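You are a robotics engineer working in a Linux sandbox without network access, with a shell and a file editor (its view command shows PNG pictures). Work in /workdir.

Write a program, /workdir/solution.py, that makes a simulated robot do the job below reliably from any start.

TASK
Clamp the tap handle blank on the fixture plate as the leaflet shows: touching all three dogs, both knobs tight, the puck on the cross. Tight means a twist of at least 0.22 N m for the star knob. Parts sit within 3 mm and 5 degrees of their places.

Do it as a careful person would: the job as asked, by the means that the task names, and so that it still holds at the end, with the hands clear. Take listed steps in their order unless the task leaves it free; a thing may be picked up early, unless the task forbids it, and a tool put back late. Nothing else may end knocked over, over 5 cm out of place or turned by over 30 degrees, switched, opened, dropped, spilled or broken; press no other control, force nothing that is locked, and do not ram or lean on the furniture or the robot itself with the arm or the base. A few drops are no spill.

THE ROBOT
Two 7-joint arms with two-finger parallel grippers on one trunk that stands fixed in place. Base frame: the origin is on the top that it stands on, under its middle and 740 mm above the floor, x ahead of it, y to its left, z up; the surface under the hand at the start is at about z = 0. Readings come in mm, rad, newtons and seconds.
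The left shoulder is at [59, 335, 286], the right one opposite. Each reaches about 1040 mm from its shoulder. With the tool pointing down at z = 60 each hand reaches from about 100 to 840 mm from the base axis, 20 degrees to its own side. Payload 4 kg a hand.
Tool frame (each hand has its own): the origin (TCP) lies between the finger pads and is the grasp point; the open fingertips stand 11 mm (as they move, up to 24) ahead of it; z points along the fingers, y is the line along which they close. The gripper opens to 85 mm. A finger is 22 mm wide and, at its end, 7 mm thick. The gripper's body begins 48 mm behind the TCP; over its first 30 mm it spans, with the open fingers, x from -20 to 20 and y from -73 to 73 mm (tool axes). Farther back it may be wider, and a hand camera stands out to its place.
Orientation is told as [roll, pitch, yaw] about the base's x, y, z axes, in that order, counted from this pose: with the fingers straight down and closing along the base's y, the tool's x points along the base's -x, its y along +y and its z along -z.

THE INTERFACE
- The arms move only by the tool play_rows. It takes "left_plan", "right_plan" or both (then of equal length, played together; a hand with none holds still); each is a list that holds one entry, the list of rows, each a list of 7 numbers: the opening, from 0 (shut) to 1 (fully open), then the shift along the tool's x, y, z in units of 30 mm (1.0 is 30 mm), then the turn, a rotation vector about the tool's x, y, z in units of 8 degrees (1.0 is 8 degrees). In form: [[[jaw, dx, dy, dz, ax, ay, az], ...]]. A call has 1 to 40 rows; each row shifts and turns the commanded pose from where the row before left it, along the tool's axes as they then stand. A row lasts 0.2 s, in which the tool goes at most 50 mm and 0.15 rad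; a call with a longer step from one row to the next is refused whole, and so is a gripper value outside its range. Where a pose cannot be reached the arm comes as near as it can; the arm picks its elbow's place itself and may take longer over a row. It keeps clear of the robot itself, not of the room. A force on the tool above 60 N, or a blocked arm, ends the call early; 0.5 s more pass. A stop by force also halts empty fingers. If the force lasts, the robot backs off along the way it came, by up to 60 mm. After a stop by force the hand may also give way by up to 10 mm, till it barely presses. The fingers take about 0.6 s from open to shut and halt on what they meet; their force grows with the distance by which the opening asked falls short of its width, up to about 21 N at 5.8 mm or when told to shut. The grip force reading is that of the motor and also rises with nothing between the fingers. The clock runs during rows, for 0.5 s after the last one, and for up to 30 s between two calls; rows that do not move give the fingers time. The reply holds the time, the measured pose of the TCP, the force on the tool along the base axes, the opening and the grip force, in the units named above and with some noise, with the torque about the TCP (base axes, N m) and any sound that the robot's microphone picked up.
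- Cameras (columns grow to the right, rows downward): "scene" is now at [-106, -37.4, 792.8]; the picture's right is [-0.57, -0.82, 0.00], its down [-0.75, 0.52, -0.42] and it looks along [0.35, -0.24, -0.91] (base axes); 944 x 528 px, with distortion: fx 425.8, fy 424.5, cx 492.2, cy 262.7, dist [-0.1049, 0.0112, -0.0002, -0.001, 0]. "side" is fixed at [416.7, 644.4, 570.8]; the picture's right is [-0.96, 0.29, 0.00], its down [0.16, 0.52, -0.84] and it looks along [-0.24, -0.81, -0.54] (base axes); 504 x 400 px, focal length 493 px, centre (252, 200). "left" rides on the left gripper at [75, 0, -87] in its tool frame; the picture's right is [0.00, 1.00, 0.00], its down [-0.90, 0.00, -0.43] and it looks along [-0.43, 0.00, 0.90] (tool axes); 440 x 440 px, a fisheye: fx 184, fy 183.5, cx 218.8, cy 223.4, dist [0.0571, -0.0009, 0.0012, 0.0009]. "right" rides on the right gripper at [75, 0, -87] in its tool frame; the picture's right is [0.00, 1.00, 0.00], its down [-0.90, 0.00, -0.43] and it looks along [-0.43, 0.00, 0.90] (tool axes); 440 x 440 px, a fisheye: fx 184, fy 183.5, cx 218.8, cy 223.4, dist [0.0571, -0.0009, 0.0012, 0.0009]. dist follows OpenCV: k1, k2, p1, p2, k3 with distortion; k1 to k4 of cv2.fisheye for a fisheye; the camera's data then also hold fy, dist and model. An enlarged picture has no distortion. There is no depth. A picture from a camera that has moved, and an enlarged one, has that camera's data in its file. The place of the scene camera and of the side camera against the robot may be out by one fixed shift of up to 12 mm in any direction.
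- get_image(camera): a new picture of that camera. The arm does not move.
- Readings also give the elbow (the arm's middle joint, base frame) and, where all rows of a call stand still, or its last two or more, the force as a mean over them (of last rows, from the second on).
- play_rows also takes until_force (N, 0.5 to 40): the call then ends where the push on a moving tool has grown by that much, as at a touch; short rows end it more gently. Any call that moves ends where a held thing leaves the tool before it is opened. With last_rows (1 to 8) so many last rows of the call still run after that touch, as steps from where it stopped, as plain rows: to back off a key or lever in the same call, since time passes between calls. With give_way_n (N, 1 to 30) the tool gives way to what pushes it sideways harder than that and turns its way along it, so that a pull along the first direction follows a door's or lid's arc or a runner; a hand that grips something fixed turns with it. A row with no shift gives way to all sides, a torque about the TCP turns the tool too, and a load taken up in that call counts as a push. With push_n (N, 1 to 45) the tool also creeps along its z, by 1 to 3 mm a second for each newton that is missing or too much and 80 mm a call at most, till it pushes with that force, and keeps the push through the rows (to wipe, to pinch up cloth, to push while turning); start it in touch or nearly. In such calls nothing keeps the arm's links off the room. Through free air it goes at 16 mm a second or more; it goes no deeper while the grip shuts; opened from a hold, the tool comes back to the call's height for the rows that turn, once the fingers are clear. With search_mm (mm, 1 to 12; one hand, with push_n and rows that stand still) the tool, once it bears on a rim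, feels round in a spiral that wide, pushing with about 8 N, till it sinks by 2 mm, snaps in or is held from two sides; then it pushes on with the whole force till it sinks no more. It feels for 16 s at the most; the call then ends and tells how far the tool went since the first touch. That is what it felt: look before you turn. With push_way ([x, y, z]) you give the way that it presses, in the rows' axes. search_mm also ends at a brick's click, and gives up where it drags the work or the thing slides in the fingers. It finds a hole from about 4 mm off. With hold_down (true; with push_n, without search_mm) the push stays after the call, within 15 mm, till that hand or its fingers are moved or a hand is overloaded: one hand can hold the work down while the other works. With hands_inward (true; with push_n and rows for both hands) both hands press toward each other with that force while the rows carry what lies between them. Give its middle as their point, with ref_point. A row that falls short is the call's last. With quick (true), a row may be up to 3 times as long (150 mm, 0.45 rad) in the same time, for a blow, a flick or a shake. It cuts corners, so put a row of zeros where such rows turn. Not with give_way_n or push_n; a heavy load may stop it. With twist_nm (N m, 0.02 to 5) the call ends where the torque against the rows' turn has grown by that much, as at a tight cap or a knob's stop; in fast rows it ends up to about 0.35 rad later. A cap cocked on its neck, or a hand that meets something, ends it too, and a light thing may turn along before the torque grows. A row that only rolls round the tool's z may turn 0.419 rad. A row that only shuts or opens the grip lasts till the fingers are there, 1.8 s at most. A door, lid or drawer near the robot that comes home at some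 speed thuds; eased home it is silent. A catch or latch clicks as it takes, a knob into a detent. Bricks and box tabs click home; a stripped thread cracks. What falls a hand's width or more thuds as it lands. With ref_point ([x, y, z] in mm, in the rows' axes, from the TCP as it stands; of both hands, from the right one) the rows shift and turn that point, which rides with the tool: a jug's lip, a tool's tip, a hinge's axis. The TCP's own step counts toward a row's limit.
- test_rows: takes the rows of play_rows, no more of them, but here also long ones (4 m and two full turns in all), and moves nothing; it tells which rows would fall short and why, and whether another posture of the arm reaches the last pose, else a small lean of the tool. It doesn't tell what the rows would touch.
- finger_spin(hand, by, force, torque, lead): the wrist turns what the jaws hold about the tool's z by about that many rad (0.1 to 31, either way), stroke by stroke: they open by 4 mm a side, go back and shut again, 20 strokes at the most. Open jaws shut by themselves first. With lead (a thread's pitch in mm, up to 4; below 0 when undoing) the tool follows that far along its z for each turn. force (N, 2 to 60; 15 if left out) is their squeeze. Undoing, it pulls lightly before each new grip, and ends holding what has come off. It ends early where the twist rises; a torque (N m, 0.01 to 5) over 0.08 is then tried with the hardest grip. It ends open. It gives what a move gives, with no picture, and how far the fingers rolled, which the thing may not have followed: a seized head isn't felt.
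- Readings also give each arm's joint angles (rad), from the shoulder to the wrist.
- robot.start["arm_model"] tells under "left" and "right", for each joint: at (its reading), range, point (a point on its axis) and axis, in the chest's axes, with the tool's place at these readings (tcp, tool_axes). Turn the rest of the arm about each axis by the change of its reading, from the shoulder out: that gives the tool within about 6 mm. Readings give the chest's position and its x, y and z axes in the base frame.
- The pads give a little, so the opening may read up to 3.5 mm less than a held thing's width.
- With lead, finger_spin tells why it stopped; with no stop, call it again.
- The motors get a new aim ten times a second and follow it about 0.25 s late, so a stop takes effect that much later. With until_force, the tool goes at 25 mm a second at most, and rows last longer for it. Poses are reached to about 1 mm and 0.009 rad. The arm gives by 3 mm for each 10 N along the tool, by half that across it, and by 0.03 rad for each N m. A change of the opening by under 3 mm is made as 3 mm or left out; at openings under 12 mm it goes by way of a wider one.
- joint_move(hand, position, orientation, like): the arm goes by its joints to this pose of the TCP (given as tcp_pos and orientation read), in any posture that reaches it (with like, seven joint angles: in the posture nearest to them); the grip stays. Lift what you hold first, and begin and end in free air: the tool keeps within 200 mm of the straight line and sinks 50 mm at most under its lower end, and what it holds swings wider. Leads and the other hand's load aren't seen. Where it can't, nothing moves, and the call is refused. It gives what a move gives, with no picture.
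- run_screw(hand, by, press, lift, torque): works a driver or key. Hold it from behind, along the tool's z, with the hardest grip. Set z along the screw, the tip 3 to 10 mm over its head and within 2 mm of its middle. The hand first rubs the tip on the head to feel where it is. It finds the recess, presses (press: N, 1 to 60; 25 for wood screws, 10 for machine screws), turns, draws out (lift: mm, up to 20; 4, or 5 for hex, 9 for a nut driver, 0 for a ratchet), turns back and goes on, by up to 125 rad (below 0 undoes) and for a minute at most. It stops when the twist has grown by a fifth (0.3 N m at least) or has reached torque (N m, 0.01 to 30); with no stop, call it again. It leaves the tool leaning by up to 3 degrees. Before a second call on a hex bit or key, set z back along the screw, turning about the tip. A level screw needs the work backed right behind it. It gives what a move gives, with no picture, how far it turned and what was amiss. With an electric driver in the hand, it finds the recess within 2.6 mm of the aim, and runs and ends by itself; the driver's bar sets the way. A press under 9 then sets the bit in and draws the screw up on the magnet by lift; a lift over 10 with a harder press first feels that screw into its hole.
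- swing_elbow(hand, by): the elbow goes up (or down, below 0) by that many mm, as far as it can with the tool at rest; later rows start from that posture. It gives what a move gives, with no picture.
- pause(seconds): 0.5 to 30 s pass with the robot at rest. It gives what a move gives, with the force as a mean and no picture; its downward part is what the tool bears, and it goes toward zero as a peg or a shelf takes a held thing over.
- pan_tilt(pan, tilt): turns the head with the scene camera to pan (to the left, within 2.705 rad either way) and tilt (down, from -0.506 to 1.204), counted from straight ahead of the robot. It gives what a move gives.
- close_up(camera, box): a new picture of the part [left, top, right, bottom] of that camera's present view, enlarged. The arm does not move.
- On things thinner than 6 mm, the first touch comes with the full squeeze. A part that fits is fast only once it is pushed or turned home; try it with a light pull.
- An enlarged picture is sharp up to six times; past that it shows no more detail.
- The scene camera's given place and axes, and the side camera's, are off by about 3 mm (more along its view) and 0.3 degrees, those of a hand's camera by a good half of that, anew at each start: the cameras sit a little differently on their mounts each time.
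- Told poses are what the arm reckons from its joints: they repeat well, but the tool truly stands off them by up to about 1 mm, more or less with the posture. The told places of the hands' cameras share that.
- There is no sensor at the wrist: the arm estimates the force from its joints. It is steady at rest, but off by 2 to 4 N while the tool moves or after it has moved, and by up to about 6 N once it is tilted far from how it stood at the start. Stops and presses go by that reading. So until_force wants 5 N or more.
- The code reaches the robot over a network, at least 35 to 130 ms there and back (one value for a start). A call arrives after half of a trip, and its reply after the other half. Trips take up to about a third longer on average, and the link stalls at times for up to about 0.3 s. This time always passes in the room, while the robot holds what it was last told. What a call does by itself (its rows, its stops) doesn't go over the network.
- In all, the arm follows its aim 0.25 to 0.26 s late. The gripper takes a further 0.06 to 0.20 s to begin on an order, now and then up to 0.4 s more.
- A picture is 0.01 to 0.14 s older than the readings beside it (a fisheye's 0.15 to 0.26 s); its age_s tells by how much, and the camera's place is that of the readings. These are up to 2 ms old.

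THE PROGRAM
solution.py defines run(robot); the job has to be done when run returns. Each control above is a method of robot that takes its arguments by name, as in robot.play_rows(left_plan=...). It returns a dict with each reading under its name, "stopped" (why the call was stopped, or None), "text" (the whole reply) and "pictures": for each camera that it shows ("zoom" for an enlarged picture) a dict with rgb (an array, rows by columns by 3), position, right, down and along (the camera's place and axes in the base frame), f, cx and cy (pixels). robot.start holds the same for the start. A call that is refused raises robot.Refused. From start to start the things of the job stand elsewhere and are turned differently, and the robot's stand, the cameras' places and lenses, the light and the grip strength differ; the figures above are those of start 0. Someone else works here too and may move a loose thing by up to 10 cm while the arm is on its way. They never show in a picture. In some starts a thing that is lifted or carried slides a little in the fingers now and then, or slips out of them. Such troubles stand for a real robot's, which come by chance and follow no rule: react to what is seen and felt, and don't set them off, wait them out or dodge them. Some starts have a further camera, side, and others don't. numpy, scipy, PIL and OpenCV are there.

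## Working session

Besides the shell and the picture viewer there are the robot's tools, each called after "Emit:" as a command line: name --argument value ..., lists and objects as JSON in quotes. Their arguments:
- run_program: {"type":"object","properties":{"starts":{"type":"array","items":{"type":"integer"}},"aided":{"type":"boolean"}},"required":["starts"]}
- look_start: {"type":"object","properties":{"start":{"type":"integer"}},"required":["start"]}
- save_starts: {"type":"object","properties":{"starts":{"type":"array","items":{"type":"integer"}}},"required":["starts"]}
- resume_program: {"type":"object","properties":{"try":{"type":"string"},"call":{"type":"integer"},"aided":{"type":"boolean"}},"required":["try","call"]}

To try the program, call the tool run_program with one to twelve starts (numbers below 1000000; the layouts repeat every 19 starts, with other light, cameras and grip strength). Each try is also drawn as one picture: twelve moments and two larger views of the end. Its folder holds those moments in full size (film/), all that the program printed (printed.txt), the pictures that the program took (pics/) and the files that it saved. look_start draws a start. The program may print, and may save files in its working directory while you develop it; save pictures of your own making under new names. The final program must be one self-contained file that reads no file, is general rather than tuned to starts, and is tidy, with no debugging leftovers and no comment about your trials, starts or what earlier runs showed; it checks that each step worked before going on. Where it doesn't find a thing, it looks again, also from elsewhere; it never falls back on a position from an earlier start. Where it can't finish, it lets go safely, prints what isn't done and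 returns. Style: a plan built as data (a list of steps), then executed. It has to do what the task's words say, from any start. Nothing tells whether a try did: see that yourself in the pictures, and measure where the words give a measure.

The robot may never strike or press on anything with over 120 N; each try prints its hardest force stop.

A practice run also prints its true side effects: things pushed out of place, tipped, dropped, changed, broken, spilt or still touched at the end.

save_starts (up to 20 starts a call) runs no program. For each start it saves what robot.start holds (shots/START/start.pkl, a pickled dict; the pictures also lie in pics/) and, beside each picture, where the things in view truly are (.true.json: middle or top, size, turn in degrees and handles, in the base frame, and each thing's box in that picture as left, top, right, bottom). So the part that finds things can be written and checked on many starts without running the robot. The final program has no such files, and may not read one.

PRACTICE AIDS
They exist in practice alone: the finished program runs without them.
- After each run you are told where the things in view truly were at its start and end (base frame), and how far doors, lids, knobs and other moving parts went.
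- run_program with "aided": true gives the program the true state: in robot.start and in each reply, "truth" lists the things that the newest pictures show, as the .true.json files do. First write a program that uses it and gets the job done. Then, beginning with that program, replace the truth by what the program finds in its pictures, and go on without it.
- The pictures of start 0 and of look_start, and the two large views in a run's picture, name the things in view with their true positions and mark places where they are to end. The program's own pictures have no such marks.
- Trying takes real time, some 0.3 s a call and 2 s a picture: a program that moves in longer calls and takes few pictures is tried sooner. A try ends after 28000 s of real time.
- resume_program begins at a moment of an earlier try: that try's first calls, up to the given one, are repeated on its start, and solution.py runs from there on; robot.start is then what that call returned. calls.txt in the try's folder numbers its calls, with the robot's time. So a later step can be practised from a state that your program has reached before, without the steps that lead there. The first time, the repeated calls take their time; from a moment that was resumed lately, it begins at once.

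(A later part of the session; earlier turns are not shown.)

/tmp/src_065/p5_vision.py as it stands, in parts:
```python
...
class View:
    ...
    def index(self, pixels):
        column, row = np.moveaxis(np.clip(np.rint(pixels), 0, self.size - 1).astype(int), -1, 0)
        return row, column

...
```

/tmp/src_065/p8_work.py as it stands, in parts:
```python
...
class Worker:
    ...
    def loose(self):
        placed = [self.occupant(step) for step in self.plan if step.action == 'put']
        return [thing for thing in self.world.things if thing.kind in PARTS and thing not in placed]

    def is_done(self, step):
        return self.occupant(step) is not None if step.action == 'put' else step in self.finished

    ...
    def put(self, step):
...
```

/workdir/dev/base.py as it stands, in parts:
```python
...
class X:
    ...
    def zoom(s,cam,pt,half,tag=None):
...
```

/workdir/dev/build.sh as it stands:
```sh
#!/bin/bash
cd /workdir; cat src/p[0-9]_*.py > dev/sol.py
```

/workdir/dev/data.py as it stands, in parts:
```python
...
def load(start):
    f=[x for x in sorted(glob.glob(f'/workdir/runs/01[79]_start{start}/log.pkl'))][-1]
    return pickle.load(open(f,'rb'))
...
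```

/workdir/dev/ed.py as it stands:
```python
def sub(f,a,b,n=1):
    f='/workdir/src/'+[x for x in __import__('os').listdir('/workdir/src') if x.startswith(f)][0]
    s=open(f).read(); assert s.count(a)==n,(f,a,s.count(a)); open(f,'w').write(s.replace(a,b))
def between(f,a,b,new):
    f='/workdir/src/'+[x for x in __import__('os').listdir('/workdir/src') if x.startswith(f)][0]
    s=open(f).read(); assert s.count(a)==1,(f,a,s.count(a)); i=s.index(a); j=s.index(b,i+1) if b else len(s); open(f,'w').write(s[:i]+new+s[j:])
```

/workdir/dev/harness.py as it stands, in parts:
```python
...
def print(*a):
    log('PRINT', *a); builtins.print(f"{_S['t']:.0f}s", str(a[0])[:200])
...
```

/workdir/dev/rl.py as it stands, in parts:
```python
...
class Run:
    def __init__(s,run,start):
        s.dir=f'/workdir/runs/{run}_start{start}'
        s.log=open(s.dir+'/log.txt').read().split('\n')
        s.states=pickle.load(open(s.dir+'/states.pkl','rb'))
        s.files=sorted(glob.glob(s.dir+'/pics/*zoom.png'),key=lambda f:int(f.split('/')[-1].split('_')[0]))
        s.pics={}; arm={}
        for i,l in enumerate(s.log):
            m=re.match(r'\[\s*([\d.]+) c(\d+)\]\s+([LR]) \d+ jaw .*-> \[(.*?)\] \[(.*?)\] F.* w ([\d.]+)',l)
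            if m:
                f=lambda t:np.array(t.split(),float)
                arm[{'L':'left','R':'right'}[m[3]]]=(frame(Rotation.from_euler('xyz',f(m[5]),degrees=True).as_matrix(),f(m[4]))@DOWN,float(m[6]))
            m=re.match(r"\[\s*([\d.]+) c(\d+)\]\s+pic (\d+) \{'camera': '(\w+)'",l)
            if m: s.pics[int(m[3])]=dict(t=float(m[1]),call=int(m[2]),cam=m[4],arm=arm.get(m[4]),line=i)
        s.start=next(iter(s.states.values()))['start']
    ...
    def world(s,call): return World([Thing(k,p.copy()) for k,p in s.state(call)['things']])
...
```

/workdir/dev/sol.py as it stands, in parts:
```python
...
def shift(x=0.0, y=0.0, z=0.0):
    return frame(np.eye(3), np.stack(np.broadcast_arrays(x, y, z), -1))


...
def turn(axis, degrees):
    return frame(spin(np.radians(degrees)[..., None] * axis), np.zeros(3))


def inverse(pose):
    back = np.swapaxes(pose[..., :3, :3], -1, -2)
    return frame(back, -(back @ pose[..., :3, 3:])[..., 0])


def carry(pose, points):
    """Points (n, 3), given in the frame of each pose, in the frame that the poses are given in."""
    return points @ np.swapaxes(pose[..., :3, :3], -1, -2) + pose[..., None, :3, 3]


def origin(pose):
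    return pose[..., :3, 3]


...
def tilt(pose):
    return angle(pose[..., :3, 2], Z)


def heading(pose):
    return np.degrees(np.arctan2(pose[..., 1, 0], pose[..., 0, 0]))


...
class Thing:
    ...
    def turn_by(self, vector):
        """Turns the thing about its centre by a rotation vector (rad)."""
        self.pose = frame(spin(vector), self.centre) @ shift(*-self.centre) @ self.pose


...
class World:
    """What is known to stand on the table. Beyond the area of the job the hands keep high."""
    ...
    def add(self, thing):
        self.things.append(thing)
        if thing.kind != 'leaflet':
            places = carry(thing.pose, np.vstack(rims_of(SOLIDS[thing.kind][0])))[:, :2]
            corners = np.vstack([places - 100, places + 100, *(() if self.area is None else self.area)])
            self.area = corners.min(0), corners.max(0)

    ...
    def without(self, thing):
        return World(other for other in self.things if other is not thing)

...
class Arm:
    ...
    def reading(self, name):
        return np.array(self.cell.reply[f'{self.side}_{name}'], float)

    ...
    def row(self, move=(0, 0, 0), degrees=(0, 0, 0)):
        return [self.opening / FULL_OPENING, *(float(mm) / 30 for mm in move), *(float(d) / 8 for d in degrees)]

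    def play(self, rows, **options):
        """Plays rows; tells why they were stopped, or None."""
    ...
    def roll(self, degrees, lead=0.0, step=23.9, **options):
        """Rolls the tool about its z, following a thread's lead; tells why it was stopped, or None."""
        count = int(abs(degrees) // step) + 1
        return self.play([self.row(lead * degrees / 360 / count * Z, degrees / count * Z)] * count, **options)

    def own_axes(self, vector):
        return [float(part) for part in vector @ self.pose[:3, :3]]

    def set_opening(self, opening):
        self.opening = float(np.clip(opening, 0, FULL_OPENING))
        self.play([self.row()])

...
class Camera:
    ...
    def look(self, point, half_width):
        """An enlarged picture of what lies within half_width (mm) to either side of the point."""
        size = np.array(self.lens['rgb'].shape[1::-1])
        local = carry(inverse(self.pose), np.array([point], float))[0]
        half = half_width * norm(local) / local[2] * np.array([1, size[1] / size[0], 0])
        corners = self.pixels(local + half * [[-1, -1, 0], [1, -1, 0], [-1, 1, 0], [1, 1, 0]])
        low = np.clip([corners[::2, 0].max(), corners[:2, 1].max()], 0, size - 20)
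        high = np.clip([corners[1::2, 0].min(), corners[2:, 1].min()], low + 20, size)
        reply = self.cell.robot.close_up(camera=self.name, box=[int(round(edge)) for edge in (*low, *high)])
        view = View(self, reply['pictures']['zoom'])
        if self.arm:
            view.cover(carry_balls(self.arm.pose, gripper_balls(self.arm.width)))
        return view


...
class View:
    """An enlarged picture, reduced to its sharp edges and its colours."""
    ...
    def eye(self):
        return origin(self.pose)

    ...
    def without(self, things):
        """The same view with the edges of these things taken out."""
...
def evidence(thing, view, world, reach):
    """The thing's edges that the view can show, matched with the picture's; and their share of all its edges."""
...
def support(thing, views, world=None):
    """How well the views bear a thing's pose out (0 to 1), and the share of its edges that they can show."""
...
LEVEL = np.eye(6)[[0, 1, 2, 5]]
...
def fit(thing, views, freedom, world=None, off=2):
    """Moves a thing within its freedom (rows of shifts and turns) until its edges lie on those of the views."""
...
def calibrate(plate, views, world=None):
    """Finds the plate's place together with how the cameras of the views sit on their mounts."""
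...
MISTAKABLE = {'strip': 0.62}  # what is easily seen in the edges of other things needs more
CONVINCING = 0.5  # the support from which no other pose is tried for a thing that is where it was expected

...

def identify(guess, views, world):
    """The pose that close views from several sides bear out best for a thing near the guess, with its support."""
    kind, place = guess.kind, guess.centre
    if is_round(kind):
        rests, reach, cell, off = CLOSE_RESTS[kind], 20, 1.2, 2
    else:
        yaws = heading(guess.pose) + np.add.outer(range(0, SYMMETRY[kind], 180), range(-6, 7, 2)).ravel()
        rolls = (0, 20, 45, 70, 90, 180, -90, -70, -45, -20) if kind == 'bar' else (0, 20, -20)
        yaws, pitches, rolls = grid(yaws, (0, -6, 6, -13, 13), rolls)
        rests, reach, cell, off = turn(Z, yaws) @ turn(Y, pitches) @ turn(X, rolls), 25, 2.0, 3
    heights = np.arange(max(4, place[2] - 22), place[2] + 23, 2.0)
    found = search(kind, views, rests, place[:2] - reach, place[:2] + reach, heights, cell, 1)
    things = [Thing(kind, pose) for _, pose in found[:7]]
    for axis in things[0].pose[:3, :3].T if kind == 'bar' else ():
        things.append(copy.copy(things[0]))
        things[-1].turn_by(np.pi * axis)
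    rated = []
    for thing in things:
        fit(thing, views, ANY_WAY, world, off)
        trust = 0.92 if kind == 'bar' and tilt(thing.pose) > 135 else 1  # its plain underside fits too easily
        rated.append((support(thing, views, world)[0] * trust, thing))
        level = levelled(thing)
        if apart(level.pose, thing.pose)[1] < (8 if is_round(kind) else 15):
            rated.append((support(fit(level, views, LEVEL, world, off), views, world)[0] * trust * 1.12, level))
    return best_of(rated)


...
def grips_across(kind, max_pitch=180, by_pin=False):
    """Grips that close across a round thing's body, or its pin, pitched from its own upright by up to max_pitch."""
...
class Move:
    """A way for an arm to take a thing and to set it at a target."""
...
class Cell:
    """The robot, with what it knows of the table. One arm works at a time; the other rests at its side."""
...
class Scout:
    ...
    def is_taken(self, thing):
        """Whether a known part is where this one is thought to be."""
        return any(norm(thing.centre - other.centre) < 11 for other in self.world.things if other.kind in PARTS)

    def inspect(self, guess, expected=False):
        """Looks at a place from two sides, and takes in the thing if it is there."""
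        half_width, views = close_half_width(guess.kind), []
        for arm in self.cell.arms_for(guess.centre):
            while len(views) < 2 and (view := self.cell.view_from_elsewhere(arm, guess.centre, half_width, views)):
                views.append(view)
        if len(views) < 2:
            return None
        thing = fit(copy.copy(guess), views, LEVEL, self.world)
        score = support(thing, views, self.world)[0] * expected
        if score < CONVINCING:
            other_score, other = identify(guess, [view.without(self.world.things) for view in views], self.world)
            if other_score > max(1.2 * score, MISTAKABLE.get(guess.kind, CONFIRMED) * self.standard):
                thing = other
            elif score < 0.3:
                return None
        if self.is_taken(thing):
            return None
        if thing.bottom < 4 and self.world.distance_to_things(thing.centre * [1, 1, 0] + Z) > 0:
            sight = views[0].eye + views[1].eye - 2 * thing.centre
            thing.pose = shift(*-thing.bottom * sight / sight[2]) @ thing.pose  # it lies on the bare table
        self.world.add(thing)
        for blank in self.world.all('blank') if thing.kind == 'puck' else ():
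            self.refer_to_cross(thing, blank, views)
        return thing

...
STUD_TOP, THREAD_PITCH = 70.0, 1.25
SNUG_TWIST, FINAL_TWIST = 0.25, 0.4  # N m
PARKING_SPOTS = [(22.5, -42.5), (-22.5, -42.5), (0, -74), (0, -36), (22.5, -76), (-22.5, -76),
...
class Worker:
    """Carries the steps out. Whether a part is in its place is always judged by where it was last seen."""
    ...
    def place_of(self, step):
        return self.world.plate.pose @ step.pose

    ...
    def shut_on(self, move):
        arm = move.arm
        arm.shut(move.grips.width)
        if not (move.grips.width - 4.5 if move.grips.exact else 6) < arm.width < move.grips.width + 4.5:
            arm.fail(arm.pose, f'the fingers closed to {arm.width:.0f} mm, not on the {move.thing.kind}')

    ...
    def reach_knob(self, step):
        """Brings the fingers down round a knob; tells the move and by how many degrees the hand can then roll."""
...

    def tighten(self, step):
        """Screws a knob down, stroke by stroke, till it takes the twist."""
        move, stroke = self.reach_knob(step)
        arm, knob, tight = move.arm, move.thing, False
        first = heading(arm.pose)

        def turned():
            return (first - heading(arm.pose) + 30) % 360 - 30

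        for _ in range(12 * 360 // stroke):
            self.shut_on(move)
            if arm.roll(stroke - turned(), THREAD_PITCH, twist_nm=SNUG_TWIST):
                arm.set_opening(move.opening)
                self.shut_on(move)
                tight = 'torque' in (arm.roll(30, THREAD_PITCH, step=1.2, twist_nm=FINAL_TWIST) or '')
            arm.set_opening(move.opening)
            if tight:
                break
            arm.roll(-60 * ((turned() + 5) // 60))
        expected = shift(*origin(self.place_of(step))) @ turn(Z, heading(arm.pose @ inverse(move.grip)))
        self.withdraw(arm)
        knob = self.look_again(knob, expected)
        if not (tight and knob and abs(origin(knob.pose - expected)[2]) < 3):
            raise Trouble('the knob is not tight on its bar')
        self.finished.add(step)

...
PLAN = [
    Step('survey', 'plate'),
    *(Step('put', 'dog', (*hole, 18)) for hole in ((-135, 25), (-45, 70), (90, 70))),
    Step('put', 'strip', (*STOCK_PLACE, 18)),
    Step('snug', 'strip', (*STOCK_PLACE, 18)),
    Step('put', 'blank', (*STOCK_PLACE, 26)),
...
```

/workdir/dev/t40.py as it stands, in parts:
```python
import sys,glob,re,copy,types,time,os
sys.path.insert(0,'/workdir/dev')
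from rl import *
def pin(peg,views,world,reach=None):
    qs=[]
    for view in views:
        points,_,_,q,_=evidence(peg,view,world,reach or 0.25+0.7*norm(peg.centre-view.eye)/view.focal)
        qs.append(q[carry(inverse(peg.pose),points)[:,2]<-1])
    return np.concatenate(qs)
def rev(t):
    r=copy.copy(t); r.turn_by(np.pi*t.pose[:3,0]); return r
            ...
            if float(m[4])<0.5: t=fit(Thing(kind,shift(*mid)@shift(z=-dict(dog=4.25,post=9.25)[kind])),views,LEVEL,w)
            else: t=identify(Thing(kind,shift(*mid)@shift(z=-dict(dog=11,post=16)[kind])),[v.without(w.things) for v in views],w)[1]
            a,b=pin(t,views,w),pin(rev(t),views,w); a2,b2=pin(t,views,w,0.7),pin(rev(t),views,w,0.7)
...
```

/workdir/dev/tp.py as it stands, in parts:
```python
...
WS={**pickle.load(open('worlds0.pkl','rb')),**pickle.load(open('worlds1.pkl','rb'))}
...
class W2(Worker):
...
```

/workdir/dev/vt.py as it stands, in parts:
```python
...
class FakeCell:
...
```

```bash
cd /workdir; python - <<'E'
import sys; sys.path.insert(0,'/workdir/dev')
from ed import *
sub('p8', "SNUG_TWIST, FINAL_TWIST = 0.25, 0.4  # N m",
 "HALTING_TWIST, BITING_TWIST, FINAL_TWIST = 0.25, 0.12, 0.32  # N m")
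between('p8', '    def tighten(self, step):', '        expected = shift(*origin(self.place_of(step)))', '''    def measure_twist(self, move):
        """Turns a gripped knob on a little and lets go; tells the twist that it took, by the fall in torque."""
        arm = move.arm
        arm.roll(8, THREAD_PITCH, step=2.1)
        strained = arm.torque_at_rest()
        arm.set_opening(move.opening)
        return (arm.torque_at_rest() - strained) @ arm.pose[:3, 2]

    def tighten(self, step):
        """Screws a knob down, stroke by stroke, and from where it bites in small turns whose twist is measured.

        The torque is only estimated while the arm moves, so a halted stroke is no proof that the knob is tight.
        """
        move, stroke = self.reach_knob(step)
        arm, knob, twists, halted, tight = move.arm, move.thing, [0.0] * 3, False, False
        first = heading(arm.pose)

        def turned():
            return (first - heading(arm.pose) + 30) % 360 - 30

        for _ in range(30 + 12 * 360 // stroke):
            self.shut_on(move)
            if halted or twists[-1] > BITING_TWIST:
                twists, halted = [*twists[1:], self.measure_twist(move)], False
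            else:
                halted = arm.roll(stroke - turned(), THREAD_PITCH, twist_nm=HALTING_TWIST)
                arm.set_opening(move.opening)
            if tight := np.mean(twists) > FINAL_TWIST:
                break
            if turned() > stroke - 5:
                arm.roll(-stroke)
''')
sub('p3', '''    def own_axes(self, vector):''', '''    def torque_at_rest(self):
        """The mean of a few readings of the torque about the TCP."""
        readings = []
        for _ in range(3):
            self.play([self.row()] * 2)
            readings.append(self.reading('ft_torque'))
        return np.mean(readings, 0)

    def own_axes(self, vector):''')
sub('p5', '''def identify(guess, views, world):''', '''def right_way_round(peg, views, world):
    """A peg's body fits both ways round; of the two poses this is the one whose pin the views bear out better."""
    def pin_evidence(thing):
        matches = (evidence(thing, view, world, 0.7) for view in views)
        return sum((quality[carry(inverse(thing.pose), points)[:, 2] < -1] - PIN_EDGES).sum()
                   for points, _, _, quality, _ in matches)

    reverse = copy.copy(peg)
    reverse.turn_by(np.pi * peg.pose[:3, 0])
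    return max(peg, reverse, key=pin_evidence)


def identify(guess, views, world):''')
sub('p5', '''CONVINCING = 0.5''', '''PIN_EDGES = 0.24  # the quality from which edges speak for a pin rather than against it
CONVINCING = 0.5''')
sub('p7', '''        if self.is_taken(thing):
            return None
''', '''        if self.is_taken(thing):
            return None
        if thing.kind in ('dog', 'post'):
            thing = right_way_round(thing, views, self.world)
''')
E
bash dev/build.sh; grep -n "def tighten" -A42 dev/sol.py | tail -16; cd dev; python - <<'E'
import pickle,numpy as np
o=pickle.load(open('/tmp/pins.pkl','rb')); print(len(o))
rows=[]
for run,start,ps,kind,pose,true,a,b,a2,b2 in o:
    t=np.degrees(np.arccos(np.clip(pose[2,2],-1,1))); rows.append(((a2-.24).sum()-(b2-.24).sum(),run,start,ps,kind,round(t),true,len(a2),a2.mean() if len(a2) else 0,len(b2),b2.mean() if len(b2) else 0))
for r in sorted(rows)[:14]: print([round(float(x),2) if isinstance(x,(float,np.floating)) else x for x in r])
print('mismatch',[r[1:7] for r in rows if abs(r[5]-r[6])>20])
E
cat > t41.py <<'E'
import sys; sys.path.insert(0,'/workdir/dev')
from rl import *
from t40 import pin,rev
D='/workdir/runs/065_start239'; start=pickle.load(open('/workdir/shots/239/start.pkl','rb'))
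fs=sorted(glob.glob(D+'/pics/*zoom.png'),key=lambda f:int(f.split('/')[-1].split('_')[0]))
cams={}
class Cam: pass
for s in('left','right'):
    c=cams[s]=Cam(); logs=np.log(start['pictures'][s]['rgb'].reshape(-1,3)+8.0); c.cast=np.median(logs-logs[:,1:2],0); c.correction=np.eye(4); c.stiffness=0.3/np.repeat([2.0,0.003],3)**2
def view(n,s):
    pic=json.load(open(fs[n-1][:-4]+'.json')); pic['rgb']=cv2.imread(fs[n-1])[...,::-1].copy(); return View(cams[s],pic)
plate=Thing('plate',shift(270,-150)@turn(Z,-90.0))
calibrate(plate,[view(n,'left') for n in(8,9,10)]); calibrate(plate,[view(n,'right') for n in(11,12,13)]); print(origin(plate.pose))
w=World([plate,Thing('board',shift(290,150)@turn(Z,0.0))])
for s in cams:
    vs=[view(37,s),view(38,s)]
    sc,t=identify(Thing('post',shift(249,30,4)),[v.without(w.things) for v in vs],w); r=right_way_round(t,vs,w)
    f=lambda q:(len(q),round(float(q.mean()),2) if len(q) else 0)
    print(s,round(sc,2),t.centre,t.pose[:3,2].round(2).tolist(),'->',r.pose[:3,2].round(2).tolist(),f(pin(t,vs,w,.7)),f(pin(rev(t),vs,w,.7)))
    print('   given reversed ->',right_way_round(rev(r),vs,w).pose[:3,2].round(2).tolist())
    vs=[view(85,s),view(86,s)]
    t=fit(Thing('post',plate.pose@shift(90,-65,18)),vs,LEVEL,w); r=right_way_round(t,vs,w)
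    print(s,round(support(t,vs,w)[0],2),t.centre,tilt(t.pose),'->',tilt(r.pose),f(pin(t,vs,w,.7)),f(pin(rev(t),vs,w,.7)))
    sc,t=identify(Thing('post',plate.pose@shift(90,-65,18)),[v.without(w.things) for v in vs],w); print('  identify',round(sc,2),t.centre,tilt(t.pose),tilt(right_way_round(t,vs,w).pose))
E
python t41.py
```

```text
2012-            raise Trouble('the knob is not tight on its bar')
2013-        self.finished.add(step)
2014-
2015-    def verify(self, step):
2016-        """Measures whether the clamped blank still touches the dogs; if not, the clamping is undone to be done over."""
2017-        blank, leeway = self.occupant(step), 0.2 * self.tries[step]
2018-        if self.scout.locate(blank, step.pose)[0] < 2.5 + leeway and (self.gaps(step) < 2 * MAX_GAP + leeway).all():
2019-            blank.pose = self.place_of(step)
2020-            return self.finished.add(step)
2021-        self.finished -= {other for other in self.plan if other.action == 'square' or other.kind == 'blank'}
2022-        for other in self.plan:
2023-            if other.action == 'tighten':
2024-                self.loosen(other)
2025-
2026-    def check(self, step):
2027-        """Draws the hands clear and looks once more at all the parts."""
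347
[6.63, '060', '206', [35, 36], 'post', 0, 0, 0, 0, 74, 0.15]
[7.54, '037', '100', [85, 86, 87, 88, 89], 'post', 0, 0, 0, 0, 76, 0.14]
[7.88, '039', '135', [88, 89, 90], 'post', 0, 0, 0, 0, 76, 0.14]
[7.91, '040', '135', [80, 81, 82, 83], 'post', 0, 0, 0, 0, 78, 0.14]
[8.25, '063', '214', [89, 90, 91, 92, 93], 'post', 0, 0, 0, 0, 76, 0.13]
[8.26, '027', '78', [84, 85, 86, 87], 'post', 0, 0, 0, 0, 76, 0.13]
[8.76, '060', '209', [35, 36], 'post', 0, 0, 13, 0.23, 76, 0.12]
[9.04, '027', '76', [37, 38, 39, 40, 41], 'post', 0, 0, 13, 0.27, 78, 0.13]
[9.21, '028', '95', [35, 36], 'post', 0, 0, 12, 0.22, 76, 0.12]
[9.3, '038', '97', [80, 81], 'post', 0, 0, 0, 0, 77, 0.12]
[9.42, '039', '135', [35, 36], 'post', 0, 0, 13, 0.06, 76, 0.09]
[9.47, '037', '97', [35, 36], 'post', 0, 0, 12, 0.16, 77, 0.1]
[9.49, '027', '84', [101, 102, 103, 104, 105], 'post', 0, 0, 0, 0, 77, 0.12]
[9.51, '037', '98', [35, 36], 'post', 0, 0, 14, 0.15, 77, 0.1]
mismatch []
[ 269.3 -150.1    0. ]
left 0.62 [249.8  30.   11.1] [-0.45, 0.88, 0.16] -> [0.45, -0.88, -0.16] (17, 0.06) (78, 0.52)
   given reversed -> [0.45, -0.88, -0.16]
left 0.57 [ 203.8 -242.4   32.7] 0.0 -> 180.0 (0, 0) (83, 0.52)
  identify 0.62 [ 203.8 -242.4   32.6] 0.0 180.0
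right 0.58 [250.9  29.5  13.8] [-0.45, 0.88, 0.15] -> [0.45, -0.88, -0.15] (17, 0.09) (78, 0.55)
   given reversed -> [0.45, -0.88, -0.15]
right 0.69 [ 205.7 -242.1   34.8] 0.0 -> 180.0 (0, 0) (85, 0.55)
  identify 0.75 [ 205.7 -242.1   34.8] 0.0 180.0
```

```bash
cd /workdir; cat > dev/probe_tight2.py <<'E'

import pickle, builtins, types
def run(robot):
    now=robot.start; start=pickle.load(open('/workdir/shots/230/start.pkl','rb'))
    cell=Cell(types.SimpleNamespace(start=start)); cell.robot=robot; cell.reply=now
    arm=min(cell.arms,key=lambda a:origin(a.pose)[2]); arm.opening=0.
    w=Worker(cell,PLAN); plate=Thing('plate',shift(220,-98)@turn(Z,-90.0)); w.world.add(plate)
    step=[s for s in PLAN if s.action=='tighten'][0]
    knob=Thing('knob',w.place_of(step)); w.world.add(knob)
    arm.set_opening(50.5); arm.roll(-60)
    move=Move(0,arm,knob,grips_across('knob',0),50.5,inverse(knob.pose)@arm.pose,knob.pose,knob.pose)
    w.reach_knob=lambda s:(move,240)
    w.look_again=lambda t,e:Thing('knob',e)
    k=lambda:[(x['centre'][2],x['yaw']) for x in cell.reply.get('truth') or [] if x['name']=='star knob' and x['centre'][1]>-100]
    m=w.measure_twist
    def measure(mv):
        r=m(mv); builtins.print('  twist %.2f'%r,k(),round(cell.reply['time_s']),[b for a,b in cell.reply.items() if 'sound' in a] or ''); return r
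    w.measure_twist=measure
    ro=arm.roll
    def roll(d,*a,**kw):
        r=ro(d,*a,**kw)
        if d!=8: builtins.print('roll',round(d),'halt' if r else '',round(heading(arm.pose)),k())
        return r
    arm.roll=roll
    w.tighten(step); builtins.print('done',step in w.finished)
E
cat dev/sol.py dev/probe_tight2.py > solution.py; cat dev/tq.py | head -40; sed -n 20,70p dev/tp.py
```

```text
from vt import *
WS={**pickle.load(open('worlds0.pkl','rb')),**pickle.load(open('worlds1.pkl','rb'))}
def cell(lay):
    st=[s for s in WS if s%19==lay][0]; c=FakeCell(WS[st]['start'])
    for k,p in WS[st]['things']: c.world.add(Thing(k,p))
    return c,Worker(c,PLAN[1:-1])
def why(arm,poses,balls,ignore):
    W=arm.cell.world; P=carry(poses,balls[:,:3]); out={}
    out['limits']=(W.distance_to_limits(P,0)-balls[:,3]).min()
    for t in W.things+arm.cell.trunk:
        if t in ignore: continue
        d=(World([t]).distance_to_things(P)-balls[:,3]).min(); out[t.kind]=min(out.get(t.kind,99),d)
    return {k:round(float(v),1) for k,v in out.items() if v<8}
def explain(arm,thing,pose,G,room=9,roll=0,n=6,skip=1):
    grips,costs=G.tools,G.costs
    o=Options(arm,thing,pose,G,G.width+room,roll)
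    tot=o.cost+costs[:,None]; print(arm.side,thing.kind,'grips',len(grips),'finite',np.isfinite(tot).sum())
    for k in np.argsort(tot.ravel())[:n*skip:skip]:
        g,i=np.unravel_index(k,tot.shape); T=o.tools[g,i]; h=backed_off(T,o.open)
        e=np.array([*(T@shift(z=-np.array([0,8,20,40]))),h,*(T@o.rolls)]); l=shift(z=np.array([0,12,30,60,90]))@T
        print('  ',round(tot[g,i],1),origin(T),'lean',round(angle(T[:3,2],-Z)),why(arm,e,o.open,[thing]),why(arm,l,o.shut,[thing]),arm.posture(np.array([T,h,l[-1],*(T@o.rolls)]))[1],arm.link_clearance(arm.posture(np.array([T,h,l[-1]]))[0]),T[:3,2])
    def seat(s,a,t): return True
    def lower(s,a,t,e=0): s.out[-1]='PARK:'+s.out[-1]
    def release(s,a):
        t=a.held; a.held=None; t.pose=s.m.target
        if tilt(t.pose)<60 and tilt(t.pose)>1: t.pose=shift(*t.centre[:2],18)
        s.world.add(t); a.opening=s.m.opening; s.cell.put(a,backed_off(s.m.target@s.m.grip,a.balls()))
    def tryreach(s,g):
        p=s.world.plate; m=cheapest(plan_move(arm,p,g,room=0) for arm in s.cell.arms_for(origin(p.pose@g.tools[0])))
        if not m: return 'NONE'
        for a in s.cell.arms:
            if a is not m.arm: s.cell.put(a,a.rest)
        m.arm.opening=m.opening; h=backed_off(m.start@m.grip,m.arm.balls()); r=m.arm.route(h); s.cell.put(m.arm,h)
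        return f"{m.arm.side[0]}{m.cost:.0f}/{lean(m.start@m.grip):.0f}"+('' if r else '!r')
    def snug(s,step):
        t=s.occupant(step); t.pose=s.place_of(step); o=[]
        for spot,f in SHOVES:
            o.append(s.tryreach(grips_at(np.r_[np.add(step.place[:2],spot),FLUSH]-18*turn(Z,f)[:3,0],f)))
        o.append(s.tryreach(grips_at((22,36.1,FLUSH),90,55,77)))
        s.out.append('SN['+' '.join(o)+']'); s.finished.add(step)
    def square(s,step):
        s.out.append('SQ'+s.tryreach(grips_at(origin(step.pose@shift(-44,0,2)),0,24,46))); s.finished.add(step)
    def verify(s,step): s.finished.add(step)
    def tighten(s,step):
        t=s.occupant(step)
        for stroke in (240, 180, 120, 60):
            if m := cheapest(plan_move(arm, t, grips_across(t.kind,0), room=13, roll=stroke) for arm in s.cell.arms_for(t.centre)): break
        s.out.append(f"tight{m.arm.side[0]}{stroke}" if m else 'NOTIGHT'); t.pose=s.place_of(step); s.finished.add(step)
for st in sorted(WS)[int(sys.argv[1])::2] if __name__=='__main__' else []:
    t0=time.time(); c=FakeCell(WS[st]['start'])
    for k,p in WS[st]['things']: c.world.add(Thing(k,p))
    plan=PLAN[1:-1]; w=W2(c,plan); w.out=[]
    for i in range(40):
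        u=[s for s in plan if not w.is_done(s)]
        if not u: break
        try: getattr(w,u[0].action)(u[0])
        except Trouble as e: w.out.append('TROUBLE '+str(e)); break
    print(st%19,*w.out,round(time.time()-t0,1),flush=True)
```

Emit:
resume_program --try "runs/065_start230" --call 642 --aided true

```text
start 230: the program ran to its end; ended at 1101 s after 45 calls; force stops 0; side effects: none; picture: runs/068_start230/film.png
truly, at the start (base frame, mm): fixture plate middle [220.0, -100.0, 35.0], turned -90.0 degrees; brass stop dog middle [284.0, 282.0, 30.0], turned 72.0 degrees; brass stop dog middle [279.0, 244.0, 30.0], turned 173.0 degrees; brass stop dog middle [269.0, 104.0, 30.0], turned -154.0 degrees; fiberboard spoil strip middle [315.0, -543.0, 26.0], turned -2.0 degrees; walnut tap handle blank middle [317.0, -456.0, 34.0], turned -2.0 degrees; touch-off puck middle [322.0, 105.0, 20.0], turned -11.0 degrees; heel post middle [90.0, 264.0, 11.0], turned -93.0 degrees; clamp bar middle [260.0, -376.0, 28.0], turned -92.0 degrees; heel post middle [271.0, 146.0, 35.0], turned -169.0 degrees; clamp bar middle [380.0, -379.0, 28.0], turned -92.0 degrees; star knob middle [364.0, 263.0, 24.0], turned -146.0 degrees; star knob middle [218.0, 136.0, 24.0], turned 83.0 degrees; fixture leaflet middle [497.0, -71.0, 133.0], turned -86.0 degrees; pin board middle [250.0, 200.0, 14.0], turned -93.0 degrees
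truly, at the end (base frame, mm): fixture plate middle [220.0, -98.0, 35.0], turned -90.0 degrees; brass stop dog middle [245.0, 37.0, 22.0], turned -12.0 degrees; brass stop dog middle [291.0, -188.0, 22.0], turned -123.0 degrees; brass stop dog middle [291.0, -53.0, 22.0], turned 165.0 degrees; fiberboard spoil strip middle [255.0, -96.0, 22.0], turned 90.0 degrees; walnut tap handle blank middle [255.0, -95.0, 38.0], turned 90.0 degrees; touch-off puck middle [322.0, 105.0, 20.0], turned -11.0 degrees; heel post middle [156.0, -188.0, 27.0], turned -33.0 degrees; clamp bar middle [195.0, -8.0, 56.0], turned -89.0 degrees; heel post middle [155.0, -8.0, 27.0], turned -111.0 degrees; clamp bar middle [196.0, -189.0, 56.0], turned -90.0 degrees; star knob middle [201.0, -188.0, 80.0], turned 110.0 degrees; star knob middle [200.0, -8.0, 73.0], turned 140.0 degrees; pin board middle [250.0, 200.0, 14.0], turned -93.0 degrees; fixture leaflet middle [497.0, -71.0, 133.0], turned -86.0 degrees; blue towel middle [122.0, -697.0, 24.0], its own corners [[118.0, -642.0, 1.0], [-6.0, -675.0, 15.0], [117.0, -745.0, 48.0], [249.0, -610.0, 1.0]], 22% lying open
roll 240  161 [(75.0, 41.0)]
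roll -240  41 [(75.0, 41.0)]
roll 240  161 [(75.0, 161.0)]
roll -240  41 [(75.0, 161.0)]
roll 240  161 [(74.0, -79.0)]
roll -240  41 [(74.0, -79.0)]
roll 240 halt -78 [(73.0, 162.0)]
  twist 0.23 [(73.0, 155.0)] 1079 
  twist 0.35 [(73.0, 148.0)] 1089 
  twist 0.49 [(73.0, 140.0)] 1099 
done True
```

```bash
cd /workdir/dev; cat > t42.py <<'E'
from tp import *
for st in sorted(WS)[int(sys.argv[1])::4]:
  for kind,idx in(('post',-1),('dog',1)):
    t0=time.time(); c=FakeCell(WS[st]['start'])
    for k,p in WS[st]['things']: c.world.add(Thing(k,p))
    w=W2(c,PLAN[1:-1]); w.out=[]
    target=[s for s in PLAN if s.action=='put' and s.kind==kind][idx]
    for s in PLAN[1:PLAN.index(target)+1]:
        if s.action=='put':
            t=[x for x in w.loose() if x.kind==s.kind][0]; t.pose=w.place_of(s)
        else: w.finished.add(s)
    t.turn_by(np.pi*X)
    for i in range(5):
        if w.is_done(target): break
        try: w.put(target)
        except Trouble as e: w.out.append('TROUBLE '+str(e)); break
    print(st%19,kind,w.is_done(target),*w.out,round(time.time()-t0,1),flush=True)
E
(OMP_NUM_THREADS=1 timeout 170 python t42.py 0 > /tmp/a0.txt 2>&1 & OMP_NUM_THREADS=1 timeout 170 python t42.py 2 > /tmp/a1.txt 2>&1; wait); cat /tmp/a0.txt /tmp/a1.txt | cut -c1-200
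```

```text
0 post True PARK:postL64(45>45) PARK:postL3(0>0) postL16(30>60) 11.0
0 dog True PARK:dogL64(45>45) dogL3(15>15) 7.4
4 post True PARK:postR68(45>47) PARK:postL4(0>0) postL12(45>45) 11.1
4 dog True PARK:dogR70(45>45)E dogR2(0>0) 8.2
8 post True PARK:postL65(45>45) PARK:postL3(0>0) postL14(30>60) 26.6
8 dog True PARK:dogL64(45>45) dogR4(15>15) 7.5
12 post True PARK:postL65(60>30) PARK:postL3(15>15) postL16(30>60) 26.9
12 dog True PARK:dogL65(45>45) dogL2(15>15) 8.2
16 post True PARK:postL70(45>45) PARK:postL4(0>0) postL18(45>45) 47.9
16 dog True PARK:dogR72(45>47)E dogR3(15>15) 7.0
2 post True PARK:postL63(45>45) PARK:postL4(0>0) postL11(45>45) 16.2
2 dog True PARK:dogR70(45>45)E dogR2(0>0) 7.8
6 post True PARK:postL70(60>30)E PARK:postL4(0>0) postL19(30>60) 24.9
6 dog True PARK:dogR71(45>47)E dogR2(15>15) 7.8
10 post True PARK:postL65(45>45) PARK:postL4(0>0) postL14(45>45) 12.5
10 dog True PARK:dogL64(45>45) dogL3(15>15) 8.1
14 post True PARK:postR65(45>45) postL15(30>60) 8.2
14 dog True PARK:dogL64(45>45) PARK:dogR9(13>13)E dogL16(45>45) 10.1
18 post True PARK:postR67(45>47) PARK:postR4(15>15) postL12(45>45) 11.3
18 dog True PARK:dogR67(45>45) dogR2(0>0) 8.0
```

```bash
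cd /workdir; bash dev/build.sh; cp dev/sol.py solution.py; awk 'length>120' solution.py; grep -n "SNUG_TWIST\|pickle\|open(" solution.py; python -c "import solution"; rm -rf /tmp/src_069; cp -r src /tmp/src_069; grep -n "def measure_twist" -A42 solution.py
```

```text
1977:    def measure_twist(self, move):
1978-        """Turns a gripped knob on a little and lets go; tells the twist that it took, by the fall in torque."""
1979-        arm = move.arm
1980-        arm.roll(8, THREAD_PITCH, step=2.1)
1981-        strained = arm.torque_at_rest()
1982-        arm.set_opening(move.opening)
1983-        return (arm.torque_at_rest() - strained) @ arm.pose[:3, 2]
1984-
1985-    def tighten(self, step):
1986-        """Screws a knob down, stroke by stroke, and from where it bites in small turns whose twist is measured.
1987-
1988-        The torque is only estimated while the arm moves, so a halted stroke is no proof that the knob is tight.
1989-        """
1990-        move, stroke = self.reach_knob(step)
1991-        arm, knob, twists, halted, tight = move.arm, move.thing, [0.0] * 3, False, False
1992-        first = heading(arm.pose)
1993-
1994-        def turned():
1995-            return (first - heading(arm.pose) + 30) % 360 - 30
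1996-
1997-        for _ in range(30 + 12 * 360 // stroke):
1998-            self.shut_on(move)
1999-            if halted or twists[-1] > BITING_TWIST:
2000-                twists, halted = [*twists[1:], self.measure_twist(move)], False
2001-            else:
2002-                halted = arm.roll(stroke - turned(), THREAD_PITCH, twist_nm=HALTING_TWIST)
2003-                arm.set_opening(move.opening)
2004-            if tight := np.mean(twists) > FINAL_TWIST:
2005-                break
2006-            if turned() > stroke - 5:
2007-                arm.roll(-stroke)
2008-        expected = shift(*origin(self.place_of(step))) @ turn(Z, heading(arm.pose @ inverse(move.grip)))
2009-        self.withdraw(arm)
2010-        knob = self.look_again(knob, expected)
2011-        if not (tight and knob and abs(origin(knob.pose - expected)[2]) < 3):
2012-            raise Trouble('the knob is not tight on its bar')
2013-        self.finished.add(step)
2014-
2015-    def verify(self, step):
2016-        """Measures whether the clamped blank still touches the dogs; if not, the clamping is undone to be done over."""
2017-        blank, leeway = self.occupant(step), 0.2 * self.tries[step]
2018-        if self.scout.locate(blank, step.pose)[0] < 2.5 + leeway and (self.gaps(step) < 2 * MAX_GAP + leeway).all():
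2019-            blank.pose = self.place_of(step)
```

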